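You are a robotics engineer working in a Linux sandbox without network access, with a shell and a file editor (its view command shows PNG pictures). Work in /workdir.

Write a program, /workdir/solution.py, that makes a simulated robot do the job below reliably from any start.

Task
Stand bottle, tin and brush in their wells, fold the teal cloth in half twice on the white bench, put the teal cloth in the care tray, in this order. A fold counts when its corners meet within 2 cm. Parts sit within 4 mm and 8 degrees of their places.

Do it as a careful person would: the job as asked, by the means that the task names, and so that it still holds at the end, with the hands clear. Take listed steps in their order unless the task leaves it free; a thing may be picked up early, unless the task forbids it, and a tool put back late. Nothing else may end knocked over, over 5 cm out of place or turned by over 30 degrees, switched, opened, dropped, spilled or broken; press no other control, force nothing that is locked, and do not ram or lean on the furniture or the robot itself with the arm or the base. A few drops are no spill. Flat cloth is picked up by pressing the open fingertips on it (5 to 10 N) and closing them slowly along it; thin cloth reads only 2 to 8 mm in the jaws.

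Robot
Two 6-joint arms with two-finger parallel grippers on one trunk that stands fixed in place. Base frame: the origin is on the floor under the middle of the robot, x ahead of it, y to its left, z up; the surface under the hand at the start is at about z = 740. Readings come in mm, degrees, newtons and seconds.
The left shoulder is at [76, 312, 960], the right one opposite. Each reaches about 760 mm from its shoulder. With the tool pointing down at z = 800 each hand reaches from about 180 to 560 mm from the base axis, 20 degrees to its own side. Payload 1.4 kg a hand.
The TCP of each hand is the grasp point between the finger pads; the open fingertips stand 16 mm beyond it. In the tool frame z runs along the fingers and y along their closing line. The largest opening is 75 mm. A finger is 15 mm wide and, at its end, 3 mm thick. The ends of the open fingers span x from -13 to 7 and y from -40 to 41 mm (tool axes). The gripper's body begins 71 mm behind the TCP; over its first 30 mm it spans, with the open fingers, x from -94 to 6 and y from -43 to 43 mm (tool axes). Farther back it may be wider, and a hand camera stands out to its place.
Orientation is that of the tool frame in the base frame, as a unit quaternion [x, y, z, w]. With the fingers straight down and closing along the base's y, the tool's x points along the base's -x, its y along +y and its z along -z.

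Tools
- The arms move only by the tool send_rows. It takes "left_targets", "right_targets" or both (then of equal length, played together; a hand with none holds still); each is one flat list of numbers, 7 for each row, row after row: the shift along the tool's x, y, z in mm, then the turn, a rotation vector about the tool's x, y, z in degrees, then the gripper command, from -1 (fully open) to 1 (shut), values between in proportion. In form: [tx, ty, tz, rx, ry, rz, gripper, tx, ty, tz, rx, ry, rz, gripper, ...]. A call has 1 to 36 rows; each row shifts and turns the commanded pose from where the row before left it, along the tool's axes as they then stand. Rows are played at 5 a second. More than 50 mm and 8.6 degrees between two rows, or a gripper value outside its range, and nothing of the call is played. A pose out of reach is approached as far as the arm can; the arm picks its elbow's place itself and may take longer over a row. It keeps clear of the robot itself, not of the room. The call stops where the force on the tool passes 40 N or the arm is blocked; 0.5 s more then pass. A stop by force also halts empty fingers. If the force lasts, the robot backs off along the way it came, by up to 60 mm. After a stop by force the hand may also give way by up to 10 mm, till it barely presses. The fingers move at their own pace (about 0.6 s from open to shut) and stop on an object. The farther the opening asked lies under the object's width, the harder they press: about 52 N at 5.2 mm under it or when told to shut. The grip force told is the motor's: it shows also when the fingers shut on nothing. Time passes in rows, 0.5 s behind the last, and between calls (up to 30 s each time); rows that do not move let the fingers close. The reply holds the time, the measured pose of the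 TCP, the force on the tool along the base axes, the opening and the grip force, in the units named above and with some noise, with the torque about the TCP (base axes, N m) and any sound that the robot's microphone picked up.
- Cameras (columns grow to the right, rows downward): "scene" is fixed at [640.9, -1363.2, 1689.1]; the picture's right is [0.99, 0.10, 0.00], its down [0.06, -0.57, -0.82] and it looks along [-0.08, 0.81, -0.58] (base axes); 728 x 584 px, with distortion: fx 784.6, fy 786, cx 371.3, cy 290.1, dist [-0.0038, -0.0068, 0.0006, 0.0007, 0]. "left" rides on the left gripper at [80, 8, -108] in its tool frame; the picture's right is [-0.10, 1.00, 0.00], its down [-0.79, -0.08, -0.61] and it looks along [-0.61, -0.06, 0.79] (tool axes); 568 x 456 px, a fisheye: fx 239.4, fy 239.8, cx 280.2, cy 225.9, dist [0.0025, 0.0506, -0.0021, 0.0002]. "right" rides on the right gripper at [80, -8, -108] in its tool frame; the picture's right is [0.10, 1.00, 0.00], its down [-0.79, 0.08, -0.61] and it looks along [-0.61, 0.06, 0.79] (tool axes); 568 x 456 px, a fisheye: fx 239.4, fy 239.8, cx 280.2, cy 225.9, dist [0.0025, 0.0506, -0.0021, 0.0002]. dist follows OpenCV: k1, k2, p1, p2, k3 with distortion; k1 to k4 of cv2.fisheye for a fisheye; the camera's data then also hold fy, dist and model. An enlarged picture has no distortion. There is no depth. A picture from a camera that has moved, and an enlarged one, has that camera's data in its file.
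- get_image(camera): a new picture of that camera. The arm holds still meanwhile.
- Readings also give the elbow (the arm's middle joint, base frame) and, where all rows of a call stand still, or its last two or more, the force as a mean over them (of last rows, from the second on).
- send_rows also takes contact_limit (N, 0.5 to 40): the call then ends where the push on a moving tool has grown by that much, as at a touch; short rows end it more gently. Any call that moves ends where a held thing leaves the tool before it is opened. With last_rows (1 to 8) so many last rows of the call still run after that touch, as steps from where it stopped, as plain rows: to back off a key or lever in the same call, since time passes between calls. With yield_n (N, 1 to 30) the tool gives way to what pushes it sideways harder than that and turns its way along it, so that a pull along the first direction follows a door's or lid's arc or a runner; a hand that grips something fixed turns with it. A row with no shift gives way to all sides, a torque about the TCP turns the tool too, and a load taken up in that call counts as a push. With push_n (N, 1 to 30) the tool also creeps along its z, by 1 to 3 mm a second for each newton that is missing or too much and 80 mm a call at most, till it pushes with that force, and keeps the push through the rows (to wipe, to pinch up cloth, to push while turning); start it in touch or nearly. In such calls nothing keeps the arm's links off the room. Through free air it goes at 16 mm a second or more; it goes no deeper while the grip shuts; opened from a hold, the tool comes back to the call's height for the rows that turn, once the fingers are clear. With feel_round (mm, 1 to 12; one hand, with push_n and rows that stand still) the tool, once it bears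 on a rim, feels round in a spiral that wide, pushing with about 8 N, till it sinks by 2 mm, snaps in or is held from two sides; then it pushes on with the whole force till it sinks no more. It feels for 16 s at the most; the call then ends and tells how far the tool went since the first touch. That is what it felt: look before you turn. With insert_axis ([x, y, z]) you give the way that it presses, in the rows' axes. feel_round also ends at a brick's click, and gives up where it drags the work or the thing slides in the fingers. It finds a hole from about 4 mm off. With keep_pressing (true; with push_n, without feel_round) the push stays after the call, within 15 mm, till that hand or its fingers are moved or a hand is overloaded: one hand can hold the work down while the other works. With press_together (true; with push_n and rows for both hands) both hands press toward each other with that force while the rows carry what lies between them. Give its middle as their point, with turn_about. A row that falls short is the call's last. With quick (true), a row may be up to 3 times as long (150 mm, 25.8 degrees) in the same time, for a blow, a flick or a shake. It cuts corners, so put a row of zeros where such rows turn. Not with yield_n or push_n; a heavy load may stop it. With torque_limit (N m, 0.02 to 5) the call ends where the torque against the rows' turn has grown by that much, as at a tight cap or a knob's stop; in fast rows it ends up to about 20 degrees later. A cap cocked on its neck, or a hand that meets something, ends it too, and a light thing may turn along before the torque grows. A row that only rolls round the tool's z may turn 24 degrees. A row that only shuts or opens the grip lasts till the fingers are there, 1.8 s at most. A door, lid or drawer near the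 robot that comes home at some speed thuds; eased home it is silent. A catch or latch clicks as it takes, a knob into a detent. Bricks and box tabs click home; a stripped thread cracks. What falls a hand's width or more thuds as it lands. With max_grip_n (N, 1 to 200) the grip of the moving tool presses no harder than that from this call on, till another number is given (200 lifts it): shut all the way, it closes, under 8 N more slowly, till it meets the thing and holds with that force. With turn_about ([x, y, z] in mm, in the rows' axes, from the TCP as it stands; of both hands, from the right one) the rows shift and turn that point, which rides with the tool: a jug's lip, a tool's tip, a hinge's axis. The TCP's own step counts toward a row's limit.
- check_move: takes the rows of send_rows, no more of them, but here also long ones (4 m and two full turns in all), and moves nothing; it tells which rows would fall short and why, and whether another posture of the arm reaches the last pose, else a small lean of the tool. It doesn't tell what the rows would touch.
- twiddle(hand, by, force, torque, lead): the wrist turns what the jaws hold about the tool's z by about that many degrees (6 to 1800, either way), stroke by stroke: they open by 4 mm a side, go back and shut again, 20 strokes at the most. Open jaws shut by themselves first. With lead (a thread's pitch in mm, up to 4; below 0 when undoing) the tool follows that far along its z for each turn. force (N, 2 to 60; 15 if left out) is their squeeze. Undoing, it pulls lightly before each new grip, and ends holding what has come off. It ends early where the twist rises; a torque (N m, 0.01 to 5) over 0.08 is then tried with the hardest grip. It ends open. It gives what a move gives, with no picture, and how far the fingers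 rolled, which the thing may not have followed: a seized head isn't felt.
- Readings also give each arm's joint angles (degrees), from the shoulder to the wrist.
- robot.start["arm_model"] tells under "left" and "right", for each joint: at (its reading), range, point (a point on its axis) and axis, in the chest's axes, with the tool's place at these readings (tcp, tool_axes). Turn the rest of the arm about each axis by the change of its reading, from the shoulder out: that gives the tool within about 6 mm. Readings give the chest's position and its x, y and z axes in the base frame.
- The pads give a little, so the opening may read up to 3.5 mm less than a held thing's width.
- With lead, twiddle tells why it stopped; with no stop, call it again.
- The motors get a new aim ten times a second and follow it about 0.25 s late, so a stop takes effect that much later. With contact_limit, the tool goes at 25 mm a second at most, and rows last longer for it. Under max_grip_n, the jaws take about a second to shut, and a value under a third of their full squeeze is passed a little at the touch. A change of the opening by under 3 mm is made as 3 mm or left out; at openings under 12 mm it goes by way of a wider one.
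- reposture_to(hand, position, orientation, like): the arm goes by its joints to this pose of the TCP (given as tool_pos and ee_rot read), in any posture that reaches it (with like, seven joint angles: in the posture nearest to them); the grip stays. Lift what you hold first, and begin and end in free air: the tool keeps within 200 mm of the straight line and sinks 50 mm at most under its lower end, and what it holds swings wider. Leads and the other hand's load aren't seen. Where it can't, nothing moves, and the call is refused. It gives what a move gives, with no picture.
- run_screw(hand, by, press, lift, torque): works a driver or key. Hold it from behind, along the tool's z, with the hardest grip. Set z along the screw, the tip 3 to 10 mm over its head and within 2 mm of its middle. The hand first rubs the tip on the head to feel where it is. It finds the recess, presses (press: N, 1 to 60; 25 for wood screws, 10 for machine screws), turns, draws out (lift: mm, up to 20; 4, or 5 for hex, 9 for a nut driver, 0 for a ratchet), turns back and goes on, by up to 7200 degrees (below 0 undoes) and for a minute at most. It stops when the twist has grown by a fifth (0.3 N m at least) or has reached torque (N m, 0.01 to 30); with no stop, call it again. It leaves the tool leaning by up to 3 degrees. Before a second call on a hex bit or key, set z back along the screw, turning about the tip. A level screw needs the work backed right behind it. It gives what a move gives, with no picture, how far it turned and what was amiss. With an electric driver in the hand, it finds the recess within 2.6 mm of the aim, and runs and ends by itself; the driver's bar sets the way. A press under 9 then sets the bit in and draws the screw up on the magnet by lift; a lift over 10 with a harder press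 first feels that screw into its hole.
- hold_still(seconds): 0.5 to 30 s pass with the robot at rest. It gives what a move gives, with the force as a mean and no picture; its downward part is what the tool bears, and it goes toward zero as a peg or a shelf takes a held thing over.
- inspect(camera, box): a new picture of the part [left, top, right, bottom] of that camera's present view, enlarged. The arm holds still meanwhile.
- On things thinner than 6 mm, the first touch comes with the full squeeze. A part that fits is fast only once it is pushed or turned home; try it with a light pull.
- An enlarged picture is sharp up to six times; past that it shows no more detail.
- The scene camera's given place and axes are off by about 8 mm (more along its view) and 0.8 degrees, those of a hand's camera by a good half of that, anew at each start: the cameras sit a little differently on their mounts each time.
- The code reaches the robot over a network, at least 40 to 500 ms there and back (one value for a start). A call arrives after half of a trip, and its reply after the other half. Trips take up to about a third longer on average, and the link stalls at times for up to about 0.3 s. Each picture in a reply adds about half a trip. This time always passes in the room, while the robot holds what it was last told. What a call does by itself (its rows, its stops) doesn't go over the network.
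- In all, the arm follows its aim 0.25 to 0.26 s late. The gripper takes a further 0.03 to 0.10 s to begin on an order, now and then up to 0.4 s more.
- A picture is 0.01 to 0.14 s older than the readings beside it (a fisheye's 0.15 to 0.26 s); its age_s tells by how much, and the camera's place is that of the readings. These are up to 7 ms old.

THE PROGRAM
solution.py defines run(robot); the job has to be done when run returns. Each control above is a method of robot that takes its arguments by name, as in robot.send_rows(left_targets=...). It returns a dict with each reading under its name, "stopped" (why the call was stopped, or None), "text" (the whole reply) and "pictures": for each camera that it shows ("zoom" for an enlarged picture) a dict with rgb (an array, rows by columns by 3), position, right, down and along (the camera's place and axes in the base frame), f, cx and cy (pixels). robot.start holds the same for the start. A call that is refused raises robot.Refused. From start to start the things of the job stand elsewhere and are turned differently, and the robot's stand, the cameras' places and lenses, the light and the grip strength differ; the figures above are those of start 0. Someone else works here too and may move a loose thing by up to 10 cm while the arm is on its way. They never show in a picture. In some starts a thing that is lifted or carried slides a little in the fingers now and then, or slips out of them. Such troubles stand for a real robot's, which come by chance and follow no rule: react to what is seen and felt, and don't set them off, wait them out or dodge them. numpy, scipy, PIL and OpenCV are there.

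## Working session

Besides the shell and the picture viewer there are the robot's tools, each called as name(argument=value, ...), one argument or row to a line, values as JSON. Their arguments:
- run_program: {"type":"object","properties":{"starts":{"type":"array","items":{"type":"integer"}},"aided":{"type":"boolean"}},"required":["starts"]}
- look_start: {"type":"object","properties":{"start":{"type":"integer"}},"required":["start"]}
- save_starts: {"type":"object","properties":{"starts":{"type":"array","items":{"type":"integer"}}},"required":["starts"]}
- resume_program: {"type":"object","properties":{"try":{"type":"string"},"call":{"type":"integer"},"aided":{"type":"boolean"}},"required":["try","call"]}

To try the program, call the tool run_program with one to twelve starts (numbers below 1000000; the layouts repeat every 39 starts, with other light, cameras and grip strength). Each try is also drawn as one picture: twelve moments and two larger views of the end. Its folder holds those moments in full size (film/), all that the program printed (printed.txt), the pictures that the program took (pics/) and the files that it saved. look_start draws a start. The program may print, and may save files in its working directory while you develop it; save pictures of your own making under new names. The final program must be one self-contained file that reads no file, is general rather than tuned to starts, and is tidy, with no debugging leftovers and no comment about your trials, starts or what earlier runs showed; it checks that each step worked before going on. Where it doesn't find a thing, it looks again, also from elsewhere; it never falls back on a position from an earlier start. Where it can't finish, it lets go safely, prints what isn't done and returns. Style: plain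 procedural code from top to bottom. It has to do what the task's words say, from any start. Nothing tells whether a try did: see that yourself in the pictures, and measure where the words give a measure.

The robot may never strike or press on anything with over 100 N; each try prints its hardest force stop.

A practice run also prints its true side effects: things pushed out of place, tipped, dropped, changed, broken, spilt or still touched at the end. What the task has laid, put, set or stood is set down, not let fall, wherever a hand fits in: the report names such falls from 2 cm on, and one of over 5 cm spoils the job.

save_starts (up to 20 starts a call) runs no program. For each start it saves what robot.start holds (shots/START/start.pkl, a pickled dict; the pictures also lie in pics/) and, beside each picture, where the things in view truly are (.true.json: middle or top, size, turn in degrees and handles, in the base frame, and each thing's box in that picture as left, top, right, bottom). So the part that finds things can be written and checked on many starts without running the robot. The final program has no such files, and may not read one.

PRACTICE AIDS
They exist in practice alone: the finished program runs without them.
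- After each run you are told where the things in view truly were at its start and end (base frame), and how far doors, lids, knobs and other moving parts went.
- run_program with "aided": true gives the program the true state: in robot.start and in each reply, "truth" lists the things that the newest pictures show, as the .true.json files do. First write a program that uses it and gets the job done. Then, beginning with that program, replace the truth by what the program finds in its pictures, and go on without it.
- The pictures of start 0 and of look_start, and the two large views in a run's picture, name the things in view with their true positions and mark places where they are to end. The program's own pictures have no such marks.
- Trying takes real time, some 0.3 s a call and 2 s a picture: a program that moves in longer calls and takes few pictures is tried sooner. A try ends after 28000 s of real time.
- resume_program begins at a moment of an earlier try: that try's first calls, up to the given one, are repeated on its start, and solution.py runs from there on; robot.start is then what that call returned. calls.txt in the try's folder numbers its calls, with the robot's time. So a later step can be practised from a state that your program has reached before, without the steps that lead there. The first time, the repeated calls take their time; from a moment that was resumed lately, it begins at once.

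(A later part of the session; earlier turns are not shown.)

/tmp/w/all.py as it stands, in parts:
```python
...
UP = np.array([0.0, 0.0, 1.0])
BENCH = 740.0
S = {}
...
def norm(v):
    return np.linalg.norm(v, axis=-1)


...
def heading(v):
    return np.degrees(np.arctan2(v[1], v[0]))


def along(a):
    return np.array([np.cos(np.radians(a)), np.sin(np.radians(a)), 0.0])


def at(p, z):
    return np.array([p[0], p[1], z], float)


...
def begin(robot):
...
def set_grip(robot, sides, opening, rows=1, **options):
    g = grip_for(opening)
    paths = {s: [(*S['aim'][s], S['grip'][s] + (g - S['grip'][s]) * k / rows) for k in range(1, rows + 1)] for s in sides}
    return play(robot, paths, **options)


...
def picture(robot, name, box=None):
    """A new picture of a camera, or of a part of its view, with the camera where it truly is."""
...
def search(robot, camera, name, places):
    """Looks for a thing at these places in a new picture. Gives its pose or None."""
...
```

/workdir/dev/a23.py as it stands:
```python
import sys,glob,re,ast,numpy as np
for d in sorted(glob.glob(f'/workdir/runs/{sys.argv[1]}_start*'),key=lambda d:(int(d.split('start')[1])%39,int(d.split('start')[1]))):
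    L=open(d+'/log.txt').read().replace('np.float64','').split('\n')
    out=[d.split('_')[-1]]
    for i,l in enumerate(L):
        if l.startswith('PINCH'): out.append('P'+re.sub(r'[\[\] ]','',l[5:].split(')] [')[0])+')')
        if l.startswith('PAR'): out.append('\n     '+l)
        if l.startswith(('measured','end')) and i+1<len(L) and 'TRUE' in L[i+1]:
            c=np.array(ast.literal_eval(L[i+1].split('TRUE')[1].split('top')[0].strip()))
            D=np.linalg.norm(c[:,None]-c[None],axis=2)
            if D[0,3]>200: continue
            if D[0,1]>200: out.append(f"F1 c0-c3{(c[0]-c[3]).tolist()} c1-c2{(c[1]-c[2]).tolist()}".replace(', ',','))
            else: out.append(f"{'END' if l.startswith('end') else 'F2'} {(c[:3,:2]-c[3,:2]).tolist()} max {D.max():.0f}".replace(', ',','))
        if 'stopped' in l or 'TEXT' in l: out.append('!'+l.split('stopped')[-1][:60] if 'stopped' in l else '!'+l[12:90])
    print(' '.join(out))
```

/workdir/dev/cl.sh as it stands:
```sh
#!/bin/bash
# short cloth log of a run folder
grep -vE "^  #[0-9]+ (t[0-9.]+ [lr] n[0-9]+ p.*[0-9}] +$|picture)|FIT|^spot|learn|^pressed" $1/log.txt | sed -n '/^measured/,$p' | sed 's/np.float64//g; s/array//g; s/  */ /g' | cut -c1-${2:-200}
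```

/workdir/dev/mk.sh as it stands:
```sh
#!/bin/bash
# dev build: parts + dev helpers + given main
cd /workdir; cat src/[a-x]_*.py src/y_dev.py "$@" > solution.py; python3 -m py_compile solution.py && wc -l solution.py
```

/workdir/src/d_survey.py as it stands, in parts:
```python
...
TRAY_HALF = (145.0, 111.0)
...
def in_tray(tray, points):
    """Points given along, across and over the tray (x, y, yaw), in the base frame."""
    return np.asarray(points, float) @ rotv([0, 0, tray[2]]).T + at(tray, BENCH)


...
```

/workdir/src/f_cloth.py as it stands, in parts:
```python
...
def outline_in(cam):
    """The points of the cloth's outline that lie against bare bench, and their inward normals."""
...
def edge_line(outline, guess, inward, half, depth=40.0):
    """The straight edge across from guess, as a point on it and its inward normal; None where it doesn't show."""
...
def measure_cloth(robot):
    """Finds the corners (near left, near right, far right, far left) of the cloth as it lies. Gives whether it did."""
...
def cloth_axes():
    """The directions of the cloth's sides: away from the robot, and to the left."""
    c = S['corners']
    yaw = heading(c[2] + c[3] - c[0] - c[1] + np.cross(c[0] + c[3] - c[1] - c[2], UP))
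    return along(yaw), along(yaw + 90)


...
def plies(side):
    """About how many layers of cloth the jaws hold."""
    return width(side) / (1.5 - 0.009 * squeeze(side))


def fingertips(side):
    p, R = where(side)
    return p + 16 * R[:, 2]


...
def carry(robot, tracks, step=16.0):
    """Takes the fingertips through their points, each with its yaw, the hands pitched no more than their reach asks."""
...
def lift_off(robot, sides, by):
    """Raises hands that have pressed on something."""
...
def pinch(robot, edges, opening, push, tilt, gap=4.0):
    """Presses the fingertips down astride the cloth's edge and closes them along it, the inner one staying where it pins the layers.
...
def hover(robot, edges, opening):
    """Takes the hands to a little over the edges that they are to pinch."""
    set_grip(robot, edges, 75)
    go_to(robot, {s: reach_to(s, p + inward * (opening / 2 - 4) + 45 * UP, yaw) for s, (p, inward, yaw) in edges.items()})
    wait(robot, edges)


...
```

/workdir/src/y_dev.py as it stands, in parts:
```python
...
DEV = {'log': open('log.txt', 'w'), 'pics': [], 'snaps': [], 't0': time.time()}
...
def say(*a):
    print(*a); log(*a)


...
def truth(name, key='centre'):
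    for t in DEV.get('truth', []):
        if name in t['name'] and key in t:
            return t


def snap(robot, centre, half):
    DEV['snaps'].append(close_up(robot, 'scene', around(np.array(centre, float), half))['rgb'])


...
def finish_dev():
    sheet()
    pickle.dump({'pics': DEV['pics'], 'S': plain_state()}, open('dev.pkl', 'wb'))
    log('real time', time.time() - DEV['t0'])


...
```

run_program(
  starts=[9,48,87,22,61,100,31,70,109,35,74,113],
  aided=true,
)

```text
start 9: the program ran to its end; ended at 202 s after 124 calls; force stops 0; side effects: none; picture: runs/025_start9/film.png
truly, at the start (base frame, mm): polish bottle middle [583.0, 402.0, 797.0], turned 16.0 degrees; wax tin middle [348.0, 379.0, 756.0], turned -12.0 degrees; upholstery brush middle [430.0, 552.0, 758.0], turned 23.0 degrees; teal cloth middle [472.0, 139.0, 741.0], its own corners [[297.0, 318.0, 741.0], [297.0, -25.0, 741.0], [638.0, -33.0, 741.0], [639.0, 311.0, 741.0]], 100% lying open; white bench top [595.0, 135.0, 740.0], turned -90.0 degrees; care tray top [411.0, -175.0, 744.0], turned -90.0 degrees; care tray middle [445.0, -175.0, 752.0], turned -90.0 degrees
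truly, at the end (base frame, mm): polish bottle middle [583.0, 402.0, 797.0], turned 16.0 degrees; wax tin middle [348.0, 379.0, 756.0], turned -12.0 degrees; upholstery brush middle [430.0, 552.0, 758.0], turned 23.0 degrees; teal cloth middle [416.0, -185.0, 749.0], its own corners [[504.0, -108.0, 746.0], [508.0, -107.0, 747.0], [511.0, -128.0, 751.0], [490.0, -107.0, 745.0]], 27% lying open; white bench top [595.0, 135.0, 740.0], turned -90.0 degrees; care tray top [411.0, -175.0, 744.0], turned -90.0 degrees; care tray middle [445.0, -175.0, 752.0], turned -90.0 degrees

start 48: the program ran to its end; ended at 171 s after 128 calls; force stops 0; side effects: none; picture: runs/025_start48/film.png
truly, at the start (base frame, mm): polish bottle middle [583.0, 402.0, 797.0], turned 16.0 degrees; wax tin middle [348.0, 379.0, 756.0], turned -12.0 degrees; upholstery brush middle [430.0, 552.0, 758.0], turned 23.0 degrees; teal cloth middle [472.0, 139.0, 741.0], its own corners [[297.0, 318.0, 741.0], [297.0, -25.0, 741.0], [638.0, -33.0, 741.0], [639.0, 311.0, 741.0]], 100% lying open; white bench top [595.0, 135.0, 740.0], turned -90.0 degrees; care tray top [411.0, -175.0, 744.0], turned -90.0 degrees; care tray middle [445.0, -175.0, 752.0], turned -90.0 degrees
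truly, at the end (base frame, mm): polish bottle middle [583.0, 402.0, 797.0], turned 16.0 degrees; wax tin middle [348.0, 379.0, 756.0], turned -12.0 degrees; upholstery brush middle [430.0, 552.0, 758.0], turned 23.0 degrees; teal cloth middle [395.0, -199.0, 751.0], its own corners [[452.0, -103.0, 749.0], [461.0, -99.0, 746.0], [469.0, -114.0, 753.0], [439.0, -102.0, 745.0]], 26% lying open; white bench top [595.0, 135.0, 740.0], turned -90.0 degrees; care tray top [411.0, -175.0, 744.0], turned -90.0 degrees; care tray middle [445.0, -175.0, 752.0], turned -90.0 degrees

start 87: the program ran to its end; ended at 211 s after 127 calls; force stops 0; side effects: none; picture: runs/025_start87/film.png
truly, at the start (base frame, mm): polish bottle middle [583.0, 402.0, 797.0], turned 16.0 degrees; wax tin middle [348.0, 379.0, 756.0], turned -12.0 degrees; upholstery brush middle [430.0, 552.0, 758.0], turned 23.0 degrees; teal cloth middle [472.0, 139.0, 741.0], its own corners [[297.0, 318.0, 741.0], [297.0, -25.0, 741.0], [638.0, -33.0, 741.0], [639.0, 311.0, 741.0]], 100% lying open; white bench top [595.0, 135.0, 740.0], turned -90.0 degrees; care tray top [411.0, -175.0, 744.0], turned -90.0 degrees; care tray middle [445.0, -175.0, 752.0], turned -90.0 degrees
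truly, at the end (base frame, mm): polish bottle middle [583.0, 402.0, 797.0], turned 16.0 degrees; wax tin middle [348.0, 379.0, 756.0], turned -12.0 degrees; upholstery brush middle [430.0, 552.0, 758.0], turned 23.0 degrees; teal cloth middle [410.0, -181.0, 749.0], its own corners [[493.0, -108.0, 747.0], [501.0, -99.0, 746.0], [507.0, -120.0, 751.0], [482.0, -107.0, 745.0]], 29% lying open; white bench top [595.0, 135.0, 740.0], turned -90.0 degrees; care tray top [411.0, -175.0, 744.0], turned -90.0 degrees; care tray middle [445.0, -175.0, 752.0], turned -90.0 degrees

start 22: the program ran to its end; ended at 135 s after 77 calls; force stops 0; side effects: ck cloth is still touched; picture: runs/025_start22/film.png
truly, at the start (base frame, mm): polish bottle middle [565.0, 404.0, 797.0], turned 11.0 degrees; wax tin middle [473.0, 426.0, 756.0], turned -64.0 degrees; upholstery brush middle [325.0, 354.0, 758.0], turned -99.0 degrees; teal cloth middle [490.0, 110.0, 741.0], its own corners [[335.0, 307.0, 741.0], [298.0, -35.0, 741.0], [636.0, -79.0, 741.0], [674.0, 262.0, 741.0]], 100% lying open; white bench top [545.0, 85.0, 740.0], turned -90.0 degrees; care tray top [361.0, -225.0, 744.0], turned -90.0 degrees; care tray middle [395.0, -225.0, 752.0], turned -90.0 degrees
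truly, at the end (base frame, mm): polish bottle middle [565.0, 404.0, 797.0], turned 11.0 degrees; wax tin middle [473.0, 426.0, 756.0], turned -64.0 degrees; upholstery brush middle [310.0, 372.0, 755.0], turned -123.0 degrees; teal cloth middle [242.0, -340.0, 817.0], its own corners [[147.0, -390.0, 713.0], [183.0, -417.0, 983.0], [223.0, -281.0, 754.0], [346.0, -166.0, 746.0]], 35% lying open; white bench top [545.0, 85.0, 740.0], turned -90.0 degrees; care tray top [361.0, -225.0, 744.0], turned -90.0 degrees; care tray middle [395.0, -225.0, 752.0], turned -90.0 degrees

start 61: the program ran to its end; ended at 225 s after 126 calls; force stops 0; side effects: none; picture: runs/025_start61/film.png
truly, at the start (base frame, mm): polish bottle middle [565.0, 404.0, 797.0], turned 11.0 degrees; wax tin middle [473.0, 426.0, 756.0], turned -64.0 degrees; upholstery brush middle [325.0, 354.0, 758.0], turned -99.0 degrees; teal cloth middle [490.0, 110.0, 741.0], its own corners [[335.0, 307.0, 741.0], [298.0, -35.0, 741.0], [636.0, -79.0, 741.0], [674.0, 262.0, 741.0]], 100% lying open; white bench top [545.0, 85.0, 740.0], turned -90.0 degrees; care tray top [361.0, -225.0, 744.0], turned -90.0 degrees; care tray middle [395.0, -225.0, 752.0], turned -90.0 degrees
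truly, at the end (base frame, mm): polish bottle middle [565.0, 404.0, 797.0], turned 11.0 degrees; wax tin middle [473.0, 426.0, 756.0], turned -64.0 degrees; upholstery brush middle [325.0, 354.0, 758.0], turned -99.0 degrees; teal cloth middle [342.0, -228.0, 750.0], its own corners [[410.0, -143.0, 745.0], [409.0, -125.0, 745.0], [419.0, -139.0, 756.0], [399.0, -147.0, 745.0]], 28% lying open; white bench top [545.0, 85.0, 740.0], turned -90.0 degrees; care tray top [361.0, -225.0, 744.0], turned -90.0 degrees; care tray middle [395.0, -225.0, 752.0], turned -90.0 degrees

start 100: the program ran to its end; ended at 197 s after 128 calls; force stops 0; side effects: none; picture: runs/025_start100/film.png
truly, at the start (base frame, mm): polish bottle middle [565.0, 404.0, 797.0], turned 11.0 degrees; wax tin middle [473.0, 426.0, 756.0], turned -64.0 degrees; upholstery brush middle [325.0, 354.0, 758.0], turned -99.0 degrees; teal cloth middle [490.0, 110.0, 741.0], its own corners [[335.0, 307.0, 741.0], [298.0, -35.0, 741.0], [636.0, -79.0, 741.0], [674.0, 262.0, 741.0]], 100% lying open; white bench top [545.0, 85.0, 740.0], turned -90.0 degrees; care tray top [361.0, -225.0, 744.0], turned -90.0 degrees; care tray middle [395.0, -225.0, 752.0], turned -90.0 degrees
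truly, at the end (base frame, mm): polish bottle middle [565.0, 404.0, 797.0], turned 11.0 degrees; wax tin middle [473.0, 426.0, 756.0], turned -64.0 degrees; upholstery brush middle [325.0, 354.0, 758.0], turned -99.0 degrees; teal cloth middle [347.0, -254.0, 751.0], its own corners [[408.0, -161.0, 746.0], [412.0, -155.0, 746.0], [419.0, -169.0, 757.0], [396.0, -160.0, 745.0]], 26% lying open; white bench top [545.0, 85.0, 740.0], turned -90.0 degrees; care tray top [361.0, -225.0, 744.0], turned -90.0 degrees; care tray middle [395.0, -225.0, 752.0], turned -90.0 degrees

start 31: the program ran to its end; ended at 242 s after 139 calls; force stops 0; side effects: none; picture: runs/025_start31/film.png
truly, at the start (base frame, mm): polish bottle middle [504.0, 446.0, 797.0], turned -155.0 degrees; wax tin middle [378.0, 519.0, 756.0], turned 102.0 degrees; upholstery brush middle [320.0, 422.0, 758.0], turned -87.0 degrees; teal cloth middle [465.0, 178.0, 741.0], its own corners [[260.0, 322.0, 741.0], [323.0, -16.0, 741.0], [660.0, 40.0, 741.0], [597.0, 378.0, 741.0]], 100% lying open; white bench top [545.0, 135.0, 740.0], turned -90.0 degrees; care tray top [361.0, -175.0, 744.0], turned -90.0 degrees; care tray middle [395.0, -175.0, 752.0], turned -90.0 degrees
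truly, at the end (base frame, mm): polish bottle middle [504.0, 446.0, 797.0], turned -155.0 degrees; wax tin middle [378.0, 519.0, 756.0], turned 102.0 degrees; upholstery brush middle [320.0, 422.0, 758.0], turned -87.0 degrees; teal cloth middle [345.0, -194.0, 750.0], its own corners [[409.0, -100.0, 746.0], [420.0, -101.0, 745.0], [423.0, -109.0, 755.0], [392.0, -101.0, 745.0]], 27% lying open; white bench top [545.0, 135.0, 740.0], turned -90.0 degrees; care tray top [361.0, -175.0, 744.0], turned -90.0 degrees; care tray middle [395.0, -175.0, 752.0], turned -90.0 degrees

start 70: the program ran to its end; ended at 204 s after 140 calls; force stops 0; side effects: none; picture: runs/025_start70/film.png
truly, at the start (base frame, mm): polish bottle middle [504.0, 446.0, 797.0], turned -155.0 degrees; wax tin middle [379.0, 519.0, 756.0], turned 102.0 degrees; upholstery brush middle [320.0, 422.0, 758.0], turned -87.0 degrees; teal cloth middle [465.0, 178.0, 741.0], its own corners [[260.0, 321.0, 741.0], [323.0, -16.0, 741.0], [660.0, 40.0, 741.0], [597.0, 377.0, 741.0]], 100% lying open; white bench top [545.0, 135.0, 740.0], turned -90.0 degrees; care tray top [361.0, -175.0, 744.0], turned -90.0 degrees; care tray middle [395.0, -175.0, 752.0], turned -90.0 degrees
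truly, at the end (base frame, mm): polish bottle middle [504.0, 446.0, 797.0], turned -155.0 degrees; wax tin middle [379.0, 519.0, 756.0], turned 102.0 degrees; upholstery brush middle [320.0, 422.0, 758.0], turned -87.0 degrees; teal cloth middle [348.0, -194.0, 749.0], its own corners [[419.0, -102.0, 746.0], [425.0, -104.0, 745.0], [434.0, -125.0, 753.0], [405.0, -103.0, 745.0]], 28% lying open; white bench top [545.0, 135.0, 740.0], turned -90.0 degrees; care tray top [361.0, -175.0, 744.0], turned -90.0 degrees; care tray middle [395.0, -175.0, 752.0], turned -90.0 degrees

start 109: the program ran to its end; ended at 222 s after 137 calls; force stops 0; side effects: none; picture: runs/025_start109/film.png
truly, at the start (base frame, mm): polish bottle middle [504.0, 446.0, 797.0], turned -155.0 degrees; wax tin middle [379.0, 519.0, 756.0], turned 102.0 degrees; upholstery brush middle [320.0, 422.0, 758.0], turned -87.0 degrees; teal cloth middle [465.0, 178.0, 741.0], its own corners [[260.0, 321.0, 741.0], [323.0, -16.0, 741.0], [660.0, 40.0, 741.0], [597.0, 377.0, 741.0]], 100% lying open; white bench top [545.0, 135.0, 740.0], turned -90.0 degrees; care tray top [361.0, -175.0, 744.0], turned -90.0 degrees; care tray middle [395.0, -175.0, 752.0], turned -90.0 degrees
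truly, at the end (base frame, mm): polish bottle middle [504.0, 446.0, 797.0], turned -155.0 degrees; wax tin middle [379.0, 519.0, 756.0], turned 102.0 degrees; upholstery brush middle [320.0, 422.0, 758.0], turned -87.0 degrees; teal cloth middle [342.0, -196.0, 750.0], its own corners [[416.0, -110.0, 747.0], [423.0, -112.0, 745.0], [435.0, -125.0, 749.0], [402.0, -109.0, 745.0]], 27% lying open; white bench top [545.0, 135.0, 740.0], turned -90.0 degrees; care tray top [361.0, -175.0, 744.0], turned -90.0 degrees; care tray middle [395.0, -175.0, 752.0], turned -90.0 degrees

start 35: the program ran to its end; ended at 181 s after 141 calls; force stops 0; side effects: none; picture: runs/025_start35/film.png
truly, at the start (base frame, mm): polish bottle middle [411.0, 470.0, 797.0], turned -111.0 degrees; wax tin middle [302.0, 489.0, 756.0], turned 40.0 degrees; upholstery brush middle [300.0, 381.0, 758.0], turned 31.0 degrees; teal cloth middle [395.0, 98.0, 741.0], its own corners [[220.0, 277.0, 741.0], [220.0, -66.0, 741.0], [561.0, -74.0, 741.0], [562.0, 270.0, 741.0]], 100% lying open; white bench top [495.0, 85.0, 740.0], turned -90.0 degrees; care tray top [311.0, -225.0, 744.0], turned -90.0 degrees; care tray middle [345.0, -225.0, 752.0], turned -90.0 degrees
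truly, at the end (base frame, mm): polish bottle middle [411.0, 470.0, 797.0], turned -111.0 degrees; wax tin middle [302.0, 489.0, 756.0], turned 40.0 degrees; upholstery brush middle [300.0, 381.0, 758.0], turned 31.0 degrees; teal cloth middle [287.0, -253.0, 753.0], its own corners [[353.0, -160.0, 747.0], [342.0, -158.0, 753.0], [350.0, -165.0, 759.0], [351.0, -162.0, 745.0]], 24% lying open; white bench top [495.0, 85.0, 740.0], turned -90.0 degrees; care tray top [311.0, -225.0, 744.0], turned -90.0 degrees; care tray middle [345.0, -225.0, 752.0], turned -90.0 degrees

start 74: the program ran to its end; ended at 177 s after 140 calls; force stops 0; side effects: none; picture: runs/025_start74/film.png
truly, at the start (base frame, mm): polish bottle middle [411.0, 470.0, 797.0], turned -111.0 degrees; wax tin middle [302.0, 489.0, 756.0], turned 40.0 degrees; upholstery brush middle [300.0, 381.0, 758.0], turned 31.0 degrees; teal cloth middle [395.0, 98.0, 741.0], its own corners [[220.0, 277.0, 741.0], [220.0, -66.0, 741.0], [561.0, -74.0, 741.0], [562.0, 270.0, 741.0]], 100% lying open; white bench top [495.0, 85.0, 740.0], turned -90.0 degrees; care tray top [311.0, -225.0, 744.0], turned -90.0 degrees; care tray middle [345.0, -225.0, 752.0], turned -90.0 degrees
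truly, at the end (base frame, mm): polish bottle middle [411.0, 470.0, 797.0], turned -111.0 degrees; wax tin middle [302.0, 489.0, 756.0], turned 40.0 degrees; upholstery brush middle [300.0, 381.0, 758.0], turned 31.0 degrees; teal cloth middle [308.0, -235.0, 749.0], its own corners [[394.0, -153.0, 746.0], [394.0, -154.0, 748.0], [400.0, -173.0, 753.0], [380.0, -151.0, 745.0]], 27% lying open; white bench top [495.0, 85.0, 740.0], turned -90.0 degrees; care tray top [311.0, -225.0, 744.0], turned -90.0 degrees; care tray middle [345.0, -225.0, 752.0], turned -90.0 degrees

start 113: the program ran to its end; ended at 195 s after 137 calls; force stops 0; side effects: none; picture: runs/025_start113/film.png
truly, at the start (base frame, mm): polish bottle middle [411.0, 470.0, 797.0], turned -111.0 degrees; wax tin middle [302.0, 489.0, 756.0], turned 40.0 degrees; upholstery brush middle [300.0, 381.0, 758.0], turned 31.0 degrees; teal cloth middle [395.0, 98.0, 741.0], its own corners [[220.0, 277.0, 741.0], [220.0, -66.0, 741.0], [561.0, -74.0, 741.0], [562.0, 270.0, 741.0]], 100% lying open; white bench top [495.0, 85.0, 740.0], turned -90.0 degrees; care tray top [311.0, -225.0, 744.0], turned -90.0 degrees; care tray middle [345.0, -225.0, 752.0], turned -90.0 degrees
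truly, at the end (base frame, mm): polish bottle middle [411.0, 470.0, 797.0], turned -111.0 degrees; wax tin middle [302.0, 489.0, 756.0], turned 40.0 degrees; upholstery brush middle [300.0, 381.0, 758.0], turned 31.0 degrees; teal cloth middle [308.0, -249.0, 749.0], its own corners [[391.0, -165.0, 746.0], [394.0, -167.0, 747.0], [403.0, -197.0, 749.0], [376.0, -163.0, 745.0]], 27% lying open; white bench top [495.0, 85.0, 740.0], turned -90.0 degrees; care tray top [311.0, -225.0, 744.0], turned -90.0 degrees; care tray middle [345.0, -225.0, 752.0], turned -90.0 degrees
```

```bash
cd /workdir && python3 dev/a23.py 025; dev/cl.sh runs/025_start22 230; dev/cl.sh runs/025_start87 200
```

```text
start9 P(2.7,13.0,2.0),(2.6,11.8,1.9) F1 c0-c3[9,-5,14] c1-c2[-5,5,14] 
     PAR (37, 9, 13, 8.5) P(6.5,25.6,5.1) F2 [[14,-3],[12,4],[18,-5]] max 25 P(8.8,29.5,7.1) END [[14,-1],[18,0],[21,-21]] max 30
start48 P(2.7,12.5,1.9),(2.9,8.6,2.0) F1 c0-c3[7,-5,15] c1-c2[-5,11,16] 
     PAR (46, 9, 13, 6.5) P(6.0,31.7,4.9) F2 [[14,-3],[21,2],[20,-5]] max 23 P(3.0,54.4,3.0) END [[13,0],[22,4],[30,-11]] max 33
start87 P(3.3,9.1,2.3),(2.7,10.5,1.9) F1 c0-c3[4,-2,15] c1-c2[-3,9,15] 
     PAR (30, 7, 13, 11) P(6.3,23.5,4.9) F2 [[11,-3],[16,6],[15,1]] max 18 P(3.9,18.9,2.9) END [[11,-1],[19,8],[25,-13]] max 29
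start22 P(1.7,2.3,1.1),(2.7,13.8,2.0) ! in row 3 (left hand): the held thing left the tool; the com ! in row 3 (left hand): the held thing left the tool; the com 
     PAR (46, 9, 13, 6.5)
start61 P(2.7,11.2,1.9),(2.1,59.8,2.2) F1 c0-c3[3,-2,16] c1-c2[-4,10,13] 
     PAR (30, 7, 13, 11) P(4.5,60.1,4.7) F2 [[11,-1],[10,15],[7,14]] max 22 P(2.4,9.4,1.7) END [[11,4],[10,22],[20,8]] max 24
start100 P(2.6,12.5,1.9),(2.6,12.2,1.9) F1 c0-c3[7,-5,15] c1-c2[-3,7,13] 
     PAR (46, 9, 13, 4) P(6.3,26.0,5.0) F2 [[14,-3],[19,5],[18,-5]] max 23 P(4.1,26.9,3.3) END [[12,-1],[16,5],[23,-9]] max 27
start31 P(2.2,53.9,2.2),(2.5,14.1,1.8) F1 c0-c3[15,-4,9] c1-c2[0,6,14] 
     PAR (30, 7, 13, 11) P(4.7,54.1,4.6) F2 [[17,-2],[31,-2],[30,-10]] max 34 P(3.6,9.3,2.5) END [[17,1],[28,0],[31,-8]] max 34
start70 P(3.2,11.3,2.3),(2.8,8.3,2.0) F1 c0-c3[9,-4,14] c1-c2[-4,6,15] 
     PAR (46, 9, 13, 4) P(6.2,24.1,4.8) F2 [[13,-1],[23,5],[23,-3]] max 26 P(8.8,46.5,8.1) END [[14,1],[20,-1],[29,-22]] max 37
start109 P(2.9,7.6,2.0),(2.6,12.8,1.9) F1 c0-c3[10,-3,13] c1-c2[-5,7,15] 
     PAR (37, 9, 13, 8.5) P(6.0,28.0,4.8) F2 [[13,-1],[17,8],[17,0]] max 20 P(3.8,7.6,2.7) END [[14,0],[21,-2],[33,-15]] max 36
start35 P(2.7,13.7,2.0),(3.0,8.0,2.1) F1 c0-c3[-4,-4,12] c1-c2[-8,6,14] 
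     PAR (46, 9, 13, 4) P(6.0,29.4,4.9) F2 [[1,-1],[-10,11],[-7,7]] max 21 P(7.2,44.7,6.6) END [[2,2],[-9,4],[-1,-3]] max 14
start74 P(3.1,9.5,2.2),(2.7,7.6,1.9) F1 c0-c3[11,-5,12] c1-c2[-3,4,14] 
     PAR (37, 9, 13, 8.5) P(6.2,25.1,4.9) F2 [[14,-4],[13,4],[13,-6]] max 21 P(9.0,31.1,7.4) END [[14,-2],[14,-3],[19,-23]] max 31
start113 P(3.0,8.0,2.1),(2.8,8.5,2.0) F1 c0-c3[13,-5,9] c1-c2[-3,8,14] 
     PAR (46, 9, 13, 6.5) P(6.5,25.5,5.1) F2 [[15,-3],[16,6],[15,1]] max 17 P(8.7,45.5,8.0) END [[15,-2],[18,-4],[27,-34]] max 44
measured 0 [[334, 279], [297, -60], [638, -103], [675, 237]] [342.2 343.8 342.7 343.2]
 TRUE [[335, 281, 741], [299, -61, 741], [638, -104, 741], [674, 238, 741]] top 742.0 open 1.0 d03 342 d12 341 d01 344 d23 343 d02 489 d13 479
work 167.3449217013964 [470. 130. 740.] shift [ 0. 41.6 0. ]
measured 0 [[339, 318], [300, -21], [637, -65], [678, 274]] [342.4 340.7 343.1 341.1]
 TRUE [[339, 320, 741], [301, -21, 741], [637, -66, 741], [678, 276, 741]] top 742.0 open 1.0 d03 342 d12 339 d01 343 d23 344 d02 488 d13 479
work 167.3449217013964 [470. 130. 740.] shift [0. 3.4 0. ]
corner left [-4.7 2.9 0. ]
corner right [-0.2 1.7 0. ]
PINCH [(1.7, 2.3, 1.1), (2.7, 13.8, 2.0)] [(27.2), (33.5)]
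 #68 t120.8 l n3 p[365. 310.1 768.9] d[ 3.7 -2.1 -10.8] dR[-0.7 -1.1 0.1] F[ 0. 0.2 -0.2] w0.0 g45.7 stopped in row 3 (left hand): the held thing left the tool; the commanded pose is now the measured one
 #68 t120.8 r n3 p[334.7 -15. 758.4] d[ 1. -1.3 -22.2] dR[-0.1 0.1 -0.2] F[-0.7 0. 0.5] w2.7 g12.9 stopped in row 3 (left hand): the held thing left the tool; the commanded pose is now the measured one
dragged {'left': None, 'right': None}
 TRUE [[236, 254, 741], [225, -40, 863], [475, -138, 742], [568, 182, 741]] top 879.0 open 0.9 d03 340 d12 294 d01 319 d23 334 d02 459 d13 427
PAR (46, 9, 13, 6.5)
end
 TRUE [[150, -417, 712], [186, -444, 983], [225, -307, 754], [348, -192, 746]] top 999.0 open 0.35 d03 302 d12 269 d01 275 d23 169 d02 139 d13 382
real time 252.32624459266663
measured 0 [[298, 317], [296, -26], [638, -35], [640, 308]] [343.7 342.1 343.4 342.1]
 TRUE [[298, 317, 741], [297, -26, 741], [638, -35, 741], [640, 309, 741]] top 742.0 open 1.0 d03 342 d12 341 d01 343 d23 344 d02 489 d13 479
work 246.16522441220496 [470. 150.1 740. ] shift [0. 9.1 0. ]
corner left [-0.3 -0.3 0. ]
corner right [0.2 0.6 0. ]
PINCH [(3.3, 9.1, 2.3), (2.7, 10.5, 1.9)] [(38.0), (32.7)]
dragged {'left': ([472. , 317.6, 741.5]), 'right': ([472.4, -26.2, 741.5])}
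 TRUE [[223, 320, 861], [223, -14, 860], [472, -26, 741], [472, 317, 741]] top 876.0 open 0.82 d03 276 d12 276 d01 334 d23 343 d02 443 d13 431
far corner left [-4.9 0.8 0. ]
far corner right [ 2.1 -0.8 0. ]
near the end {'left': ([467. , 318.4, 741.5]), 'right': ([474.5, -27. , 741.5])}
 TRUE [[401, 315, 794], [409, -18, 795], [474, -27, 741], [467, 317, 741]] top 811.0 open 0.52 d03 85 d12 85 d01 333 d23 344 d02 353 d13 345
release [([425.8, 306.7, 747.6]), ([441.1, -17. , 745.4])] [2.7, 2.7]
measured 0 [[313, 328], [305, -28], [474, -27], [475, 315]] [357. 168.8 343.3 162.4]
 TRUE [[478, 311, 756], [471, -19, 756], [474, -28, 741], [474, 313, 741]] top 760.0 open 0.53 d03 16 d12 18 d01 330 d23 341 d02 339 d13 332
PAR (30, 7, 13, 11)
edge [-0.1 -4.1 0. ]
PINCH [(6.3, 23.5, 4.9)] [(29.6)]
dragged2 [505.8 211. 741.5] (([393.1, 202.6, 741.5]), ([-0., -1., 0.])) [472.7 185. 740. ]
 TRUE [[489, 201, 756], [456, -30, 831], [442, -39, 806], [485, 204, 741]] top 843.0 open 0.35 d03 16 d12 30 d01 245 d23 255 d02 249 d13 252
release [415.2 171. 750.8] 4.8
measured 1 [[342, 255], [314, 59], [485, 43], [502, 212]] [198.5 171.7 169.8 166.3]
 TRUE [[497, 200, 742], [502, 209, 741], [501, 204, 751], [486, 203, 741]] top 772.0 open 0.28 d03 11 d12 11 d01 10 d23 18 d02 11 d13 17
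edge [-0.4 -3. 0. ]
PINCH [(3.9, 18.9, 2.9)] [(32.6)]
end
 TRUE [[492, -110, 747], [500, -101, 746], [506, -122, 751], [481, -109, 745]] top 777.0 open 0.29 d03 11 d12 22 d01 12 d23 29 d02 19 d13 21
real time 522.2626571655273
```

View /workdir/runs/025_start87/sheet.png

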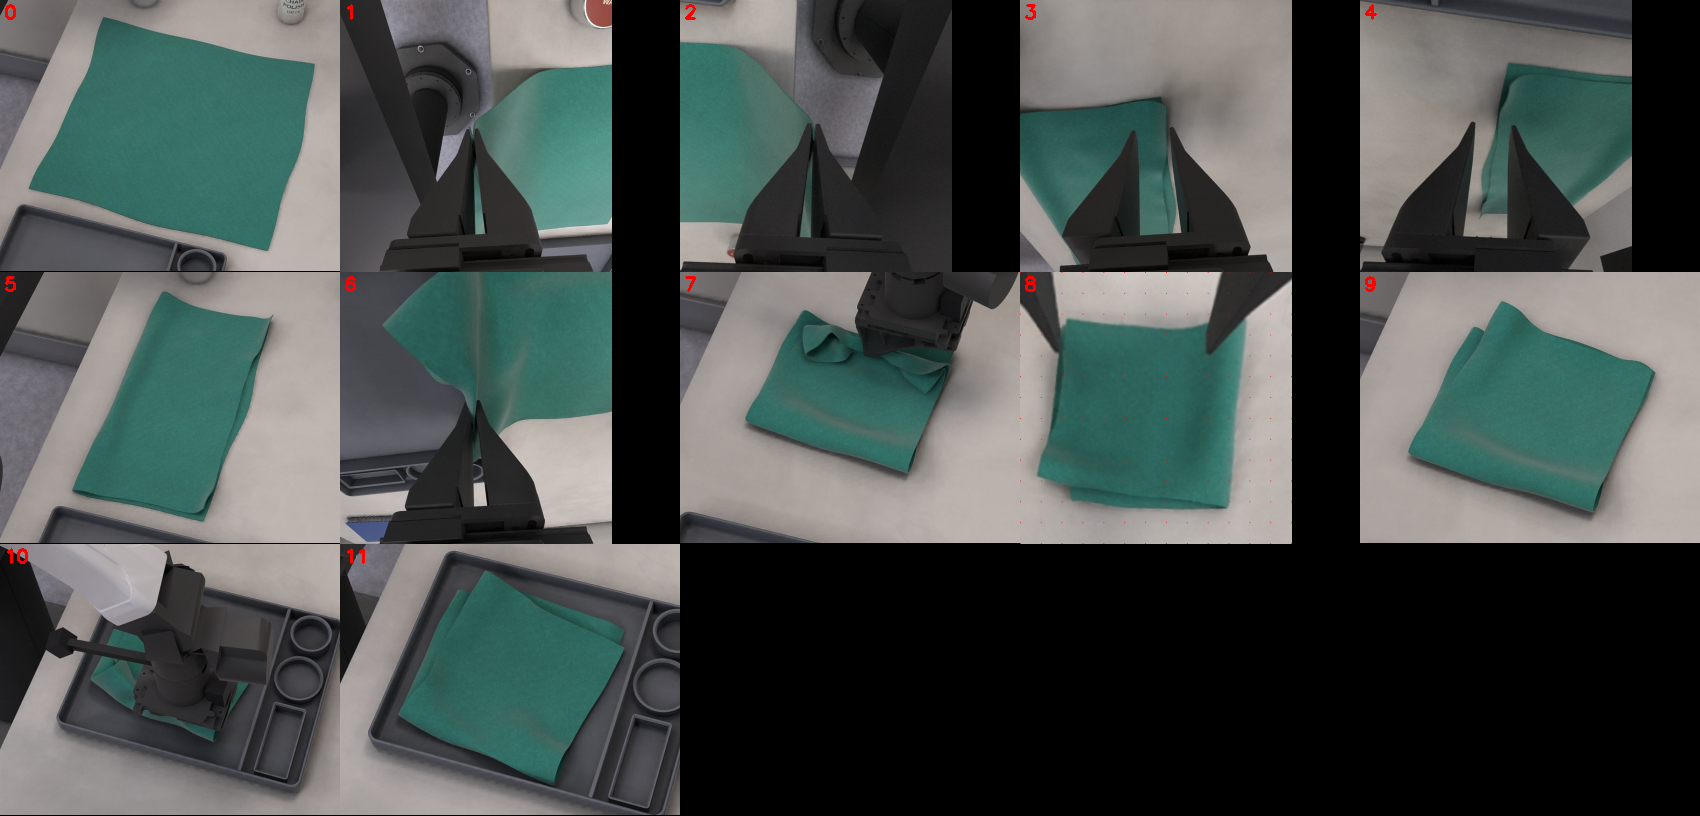

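```bash
cd /workdir && cat dev/m12.py | head -40; head -c 600 dev/saved020.py; echo; ls dev; grep -nE "^(measured|edge|PINCH|end)" -B1 runs/025_start9/log.txt | cut -c1-110 | tail -22; tail -25 runs/025_start9/calls.txt | cut -c1-100
```

```text
def run(robot):
    import os, re
    try:
        begin(robot)
        S.update(SAVED[int(re.search(r'start(\d+)', os.getcwd()).group(1))])
        picture(robot, 'scene')
        say('ready', lay_ready(robot))
        say('fold1', first_fold(robot), measure_cloth(robot))
        say('fold2', second_fold(robot), measure_cloth(robot))
        say('stow', stow_cloth(robot), measure_cloth(robot))
    finally:
        finish_dev()


import base64
SAVED = pickle.loads(base64.b64decode(b'gASVmSUAAAAAAAB9lChLBX2UKIwGZXJyb3JzlH2UKIwEbGVmdJSMFm51bXB5Ll9jb3JlLm11bHRpYXJyYXmUjAxfcmVjb25zdHJ1Y3SUk5SMBW51bXB5lIwHbmRhcnJheZSTlEsAhZRDAWKUh5RSlChLAUsQhZRoCIwFZHR5cGWUk5SMAmY4lImIh5RSlChLA4wBPJROTk5K/////0r/////SwB0lGKJQ4CAe/IpjMopQPHc+ctf+DDAncCqFK0LDcBXpoH/H3jivzDXGG2ZKtI/irs1KtHYub+cxBZ/NiUSQMNmsz2pW7A/aLmWrJ365T8DqhIJqu7SP+z7guoEdeA/nJiAGOZ48j84CHhds+EawCR4ww6RNdG/S+9XS6De1L/JuBM4S2GpP5R0lGKMBXJpZ2h0lGgHaApLAIWUaAyHlFKUKEsBSxCFlGgUiUOAQQZLQPNIA0Csqi4yVwQwwAGjtHKKP+G/iDG6Jljou79sDmEqXl/Nv5beuGl/1dY/QDusAt2Trz8JOcGc5Cj5vx0zwSpp0wfA
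a1.py
a10.py
a11.py
a12.py
a13.py
a14.py
a15.py
a2.py
a20.py
a21.py
a22.py
a23.py
a24.py
a25.py
a3.py
a4.py
a5.py
a6.py
a7.py
a8.py
a9.py
cl.sh
e1.py
e2.py
e3.py
e4.py
ed.py
last.png
last.sh
layouts.pkl
lib.py
m1.png
m1.py
m10.py
m11.py
m12.py
m13.py
m14.py
m2.png
m2.py
m3.py
m3h.py
m4.py
m5.py
m6.py
m6h.py
m7.py
m7h.py
m8.py
m9.py
m_common.py
mk.sh
mont.py
p_kin.py
p_move0.py
poses.pkl
poses2.pkl
saved020.py
summ.py
t1.py
t2.py
t3.py
t4.py
t5.py
t_kin.py
v.py
vis0.py
79:PINCH [(2.7, 13.0, 2.0), (2.6, 11.8, 1.9)] [np.float64(36.7), np.float64(33.8)]
--
115-  #70 picture scene zoom
116:measured 0 [[305, 315], [305, -34], [475, -30], [473, 314]] [350.4 169.6 344.8 167.4]
--
122-  #74 picture left 
123:edge [ 0.  -3.1  0. ]
--
131-  #81 t125.3 l n11 p[396.3  -5.5 759.6] d[  1.6 -12.2  -0.5] dR[-2.3 -0.1 -0.5] F[-0.3 -2.9 11.2] w6.5 g25
132:PINCH [(6.5, 25.6, 5.1)] [np.float64(28.4)]
--
157-  #102 picture scene zoom
158:measured 2 [[335, 274], [317, 55], [492, 46], [497, 225]] [220.1 175.8 179.4 168.6]
--
163-  #106 picture right 
164:edge [-0.8 -7.2  0. ]
--
172-  #113 t182.2 r n8 p[426.1  81.8 757.1] d[14.5 10.6 -1.4] dR[ 3.2 -1.9  0. ] F[-1.9 -4.5 10.1] w8.8 g29.5 
173:PINCH [(8.8, 29.5, 7.1)] [np.float64(43.7)]
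--
184-  #124 picture scene zoom
185:end
100 160.8 s send_rows
101 161.2 s get_image
102 161.7 s inspect
103 163.7 s send_rows
104 169.3 s send_rows
105 170.4 s send_rows
106 170.7 s get_image
107 172.2 s send_rows
108 173.8 s send_rows
109 174.8 s send_rows
110 175.9 s send_rows
111 176.9 s send_rows
112 179.2 s send_rows
113 182.2 s send_rows
114 183.6 s send_rows
115 184.9 s send_rows
116 186.2 s send_rows
117 187.4 s send_rows
118 194.1 s send_rows
119 194.5 s inspect
120 195.9 s send_rows
121 197.8 s send_rows
122 200.3 s send_rows
123 200.6 s get_image
124 201.2 s inspect
```

```bash
cd /workdir && cat > dev/save.py <<'EOF'
import sys,glob,pickle,base64
out={}
for d in glob.glob(f'/workdir/runs/{sys.argv[1]}_start*'):
    try: S=pickle.load(open(d+'/dev.pkl','rb'))['S']
    except Exception as e: print(d,e); continue
    out[int(d.split('start')[1])]={k:S[k] for k in ('errors','tray','scene_error','things','corners','seated','work','bench_edge') if k in S}
open('/workdir/dev/saved.py','w').write("\n\nimport base64\nSAVED = pickle.loads(base64.b64decode(%r))\n"%base64.b64encode(pickle.dumps(out)))
EOF
python3 dev/save.py 025
cat >> src/y_dev.py <<'EOF'


def dev_rel(robot, tag, centre=None, half=150):
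    t = truth('cloth')
    snap(robot, centre if centre is not None else np.array(t['centre'], float), half)
    t = truth('cloth')
    if t:
        c = np.array(t['own_corners'], float)
        say(tag, 'c3', c[3].astype(int).tolist(), str((c[:3] - c[3]).astype(int).tolist()).replace(', ', ','), 'max %.0f' % norm(c[:, None] - c[None]).max())


def resumed(robot):
    import os, re
    n = int(re.search(r'start(\d+)', os.getcwd()).group(1))
    begin(robot)
    S.update(SAVED[n])
    picture(robot, 'scene')
    DEV['T'] = (np.eye(3), np.zeros(3), np.zeros(3))
    return n
EOF
cat > dev/m15.py <<'EOF'


def stow_cloth(robot, opening=37.0, gap=9.0, push=13, tilt=8.5):
    side = 'right'
    ahead, left = cloth_axes()
    yaw, c = heading(ahead), S['corners']
    point = (c[1] + c[2]) / 2
    hover(robot, {side: (point, left, yaw)}, opening)
    line = edge_line(outline_in(picture(robot, side)), point, left, 20.0)
    dev_rel(robot, 'hover')
    pinch(robot, {side: (line[0], left, yaw)}, opening, push, tilt, gap)
    dev_rel(robot, 'pinched %.1f' % plies(side))
    lift_off(robot, [side], 20)
    dev_rel(robot, 'lifted')
    goal, turn = in_tray(S['tray'], [-34, 0, 4]), S['tray'][2]
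    back = along(turn + 90)
    start = fingertips(side)
    run = (start - goal) @ back - TRAY_HALF[1]
    points = [start - 0.15 * run * back, goal + (TRAY_HALF[1] + 0.4 * run) * back + 40 * UP, goal + (TRAY_HALF[1] + 10) * back + 62 * UP,
              goal + 40 * back + 65 * UP, goal - 20 * back + 60 * UP, goal - 72 * back + 50 * UP, goal - 72 * back + 12 * UP]
    for i, p in enumerate(points):
        carry(robot, {side: [(p, turn)]}, 14.0)
        dev_rel(robot, f'p{i}')
    set_grip(robot, [side], 24)
    dev_rel(robot, 'opened')
    carry(robot, {side: [(at(fingertips(side), BENCH + 90), turn)]})
    dev_rel(robot, 'up')
    return True


def run(robot):
    try:
        resumed(robot)
        S['corners'] = np.array([[335, 274, 741], [317, 55, 741], [492, 46, 741], [497, 225, 741.]])
        measure_cloth(robot) and stow_cloth(robot)
    finally:
        finish_dev()
EOF
dev/mk.sh dev/saved.py dev/m15.py
```

```text
2162 solution.py
```

resume_program(
  try="025_start9",
  call=100,
  aided=true,
)

```text
start 9: the program ran to its end; ended at 210 s after 40 calls; force stops 0; side effects: none; picture: runs/026_start9/film.png
truly, at the start (base frame, mm): polish bottle middle [583.0, 402.0, 797.0], turned 16.0 degrees; wax tin middle [348.0, 379.0, 756.0], turned -12.0 degrees; upholstery brush middle [430.0, 552.0, 758.0], turned 23.0 degrees; teal cloth middle [472.0, 139.0, 741.0], its own corners [[297.0, 318.0, 741.0], [297.0, -25.0, 741.0], [638.0, -33.0, 741.0], [639.0, 311.0, 741.0]], 100% lying open; white bench top [595.0, 135.0, 740.0], turned -90.0 degrees; care tray top [411.0, -175.0, 744.0], turned -90.0 degrees; care tray middle [445.0, -175.0, 752.0], turned -90.0 degrees
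truly, at the end (base frame, mm): polish bottle middle [583.0, 402.0, 797.0], turned 16.0 degrees; wax tin middle [348.0, 379.0, 756.0], turned -12.0 degrees; upholstery brush middle [430.0, 552.0, 758.0], turned 23.0 degrees; teal cloth middle [397.0, -199.0, 749.0], its own corners [[474.0, -114.0, 746.0], [480.0, -113.0, 746.0], [488.0, -130.0, 750.0], [459.0, -113.0, 745.0]], 27% lying open; white bench top [595.0, 135.0, 740.0], turned -90.0 degrees; care tray top [411.0, -175.0, 744.0], turned -90.0 degrees; care tray middle [445.0, -175.0, 752.0], turned -90.0 degrees; notebook middle [815.0, -285.0, 746.0], turned -10.0 degrees
hover c3 [473, 208, 741] [[14,-3,0],[12,4,1],[18,-5,17]] max 25
pinched 3.2 c3 [476, 223, 741] [[16,-1,0],[13,5,1],[23,-6,17]] max 29
lifted c3 [477, 221, 741] [[15,-3,1],[18,2,1],[25,-15,10]] max 31
p0 c3 [477, 200, 741] [[15,-2,1],[19,3,1],[26,-14,10]] max 31
p1 c3 [471, 120, 741] [[15,-3,1],[19,2,1],[25,-16,10]] max 31
p2 c3 [462, 63, 741] [[15,-3,1],[18,2,1],[25,-15,10]] max 31
p3 c3 [458, -6, 741] [[15,-2,0],[22,1,0],[28,-14,7]] max 32
p4 c3 [460, -68, 745] [[15,-1,2],[21,-1,1],[30,-19,8]] max 36
p5 c3 [459, -113, 745] [[16,-2,1],[22,-2,1],[30,-20,7]] max 37
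p6 c3 [459, -113, 745] [[15,-1,1],[21,0,0],[29,-16,5]] max 33
opened c3 [459, -113, 745] [[15,-1,1],[21,0,0],[29,-16,5]] max 33
up c3 [459, -113, 745] [[15,-1,1],[21,0,1],[29,-17,5]] max 34
```

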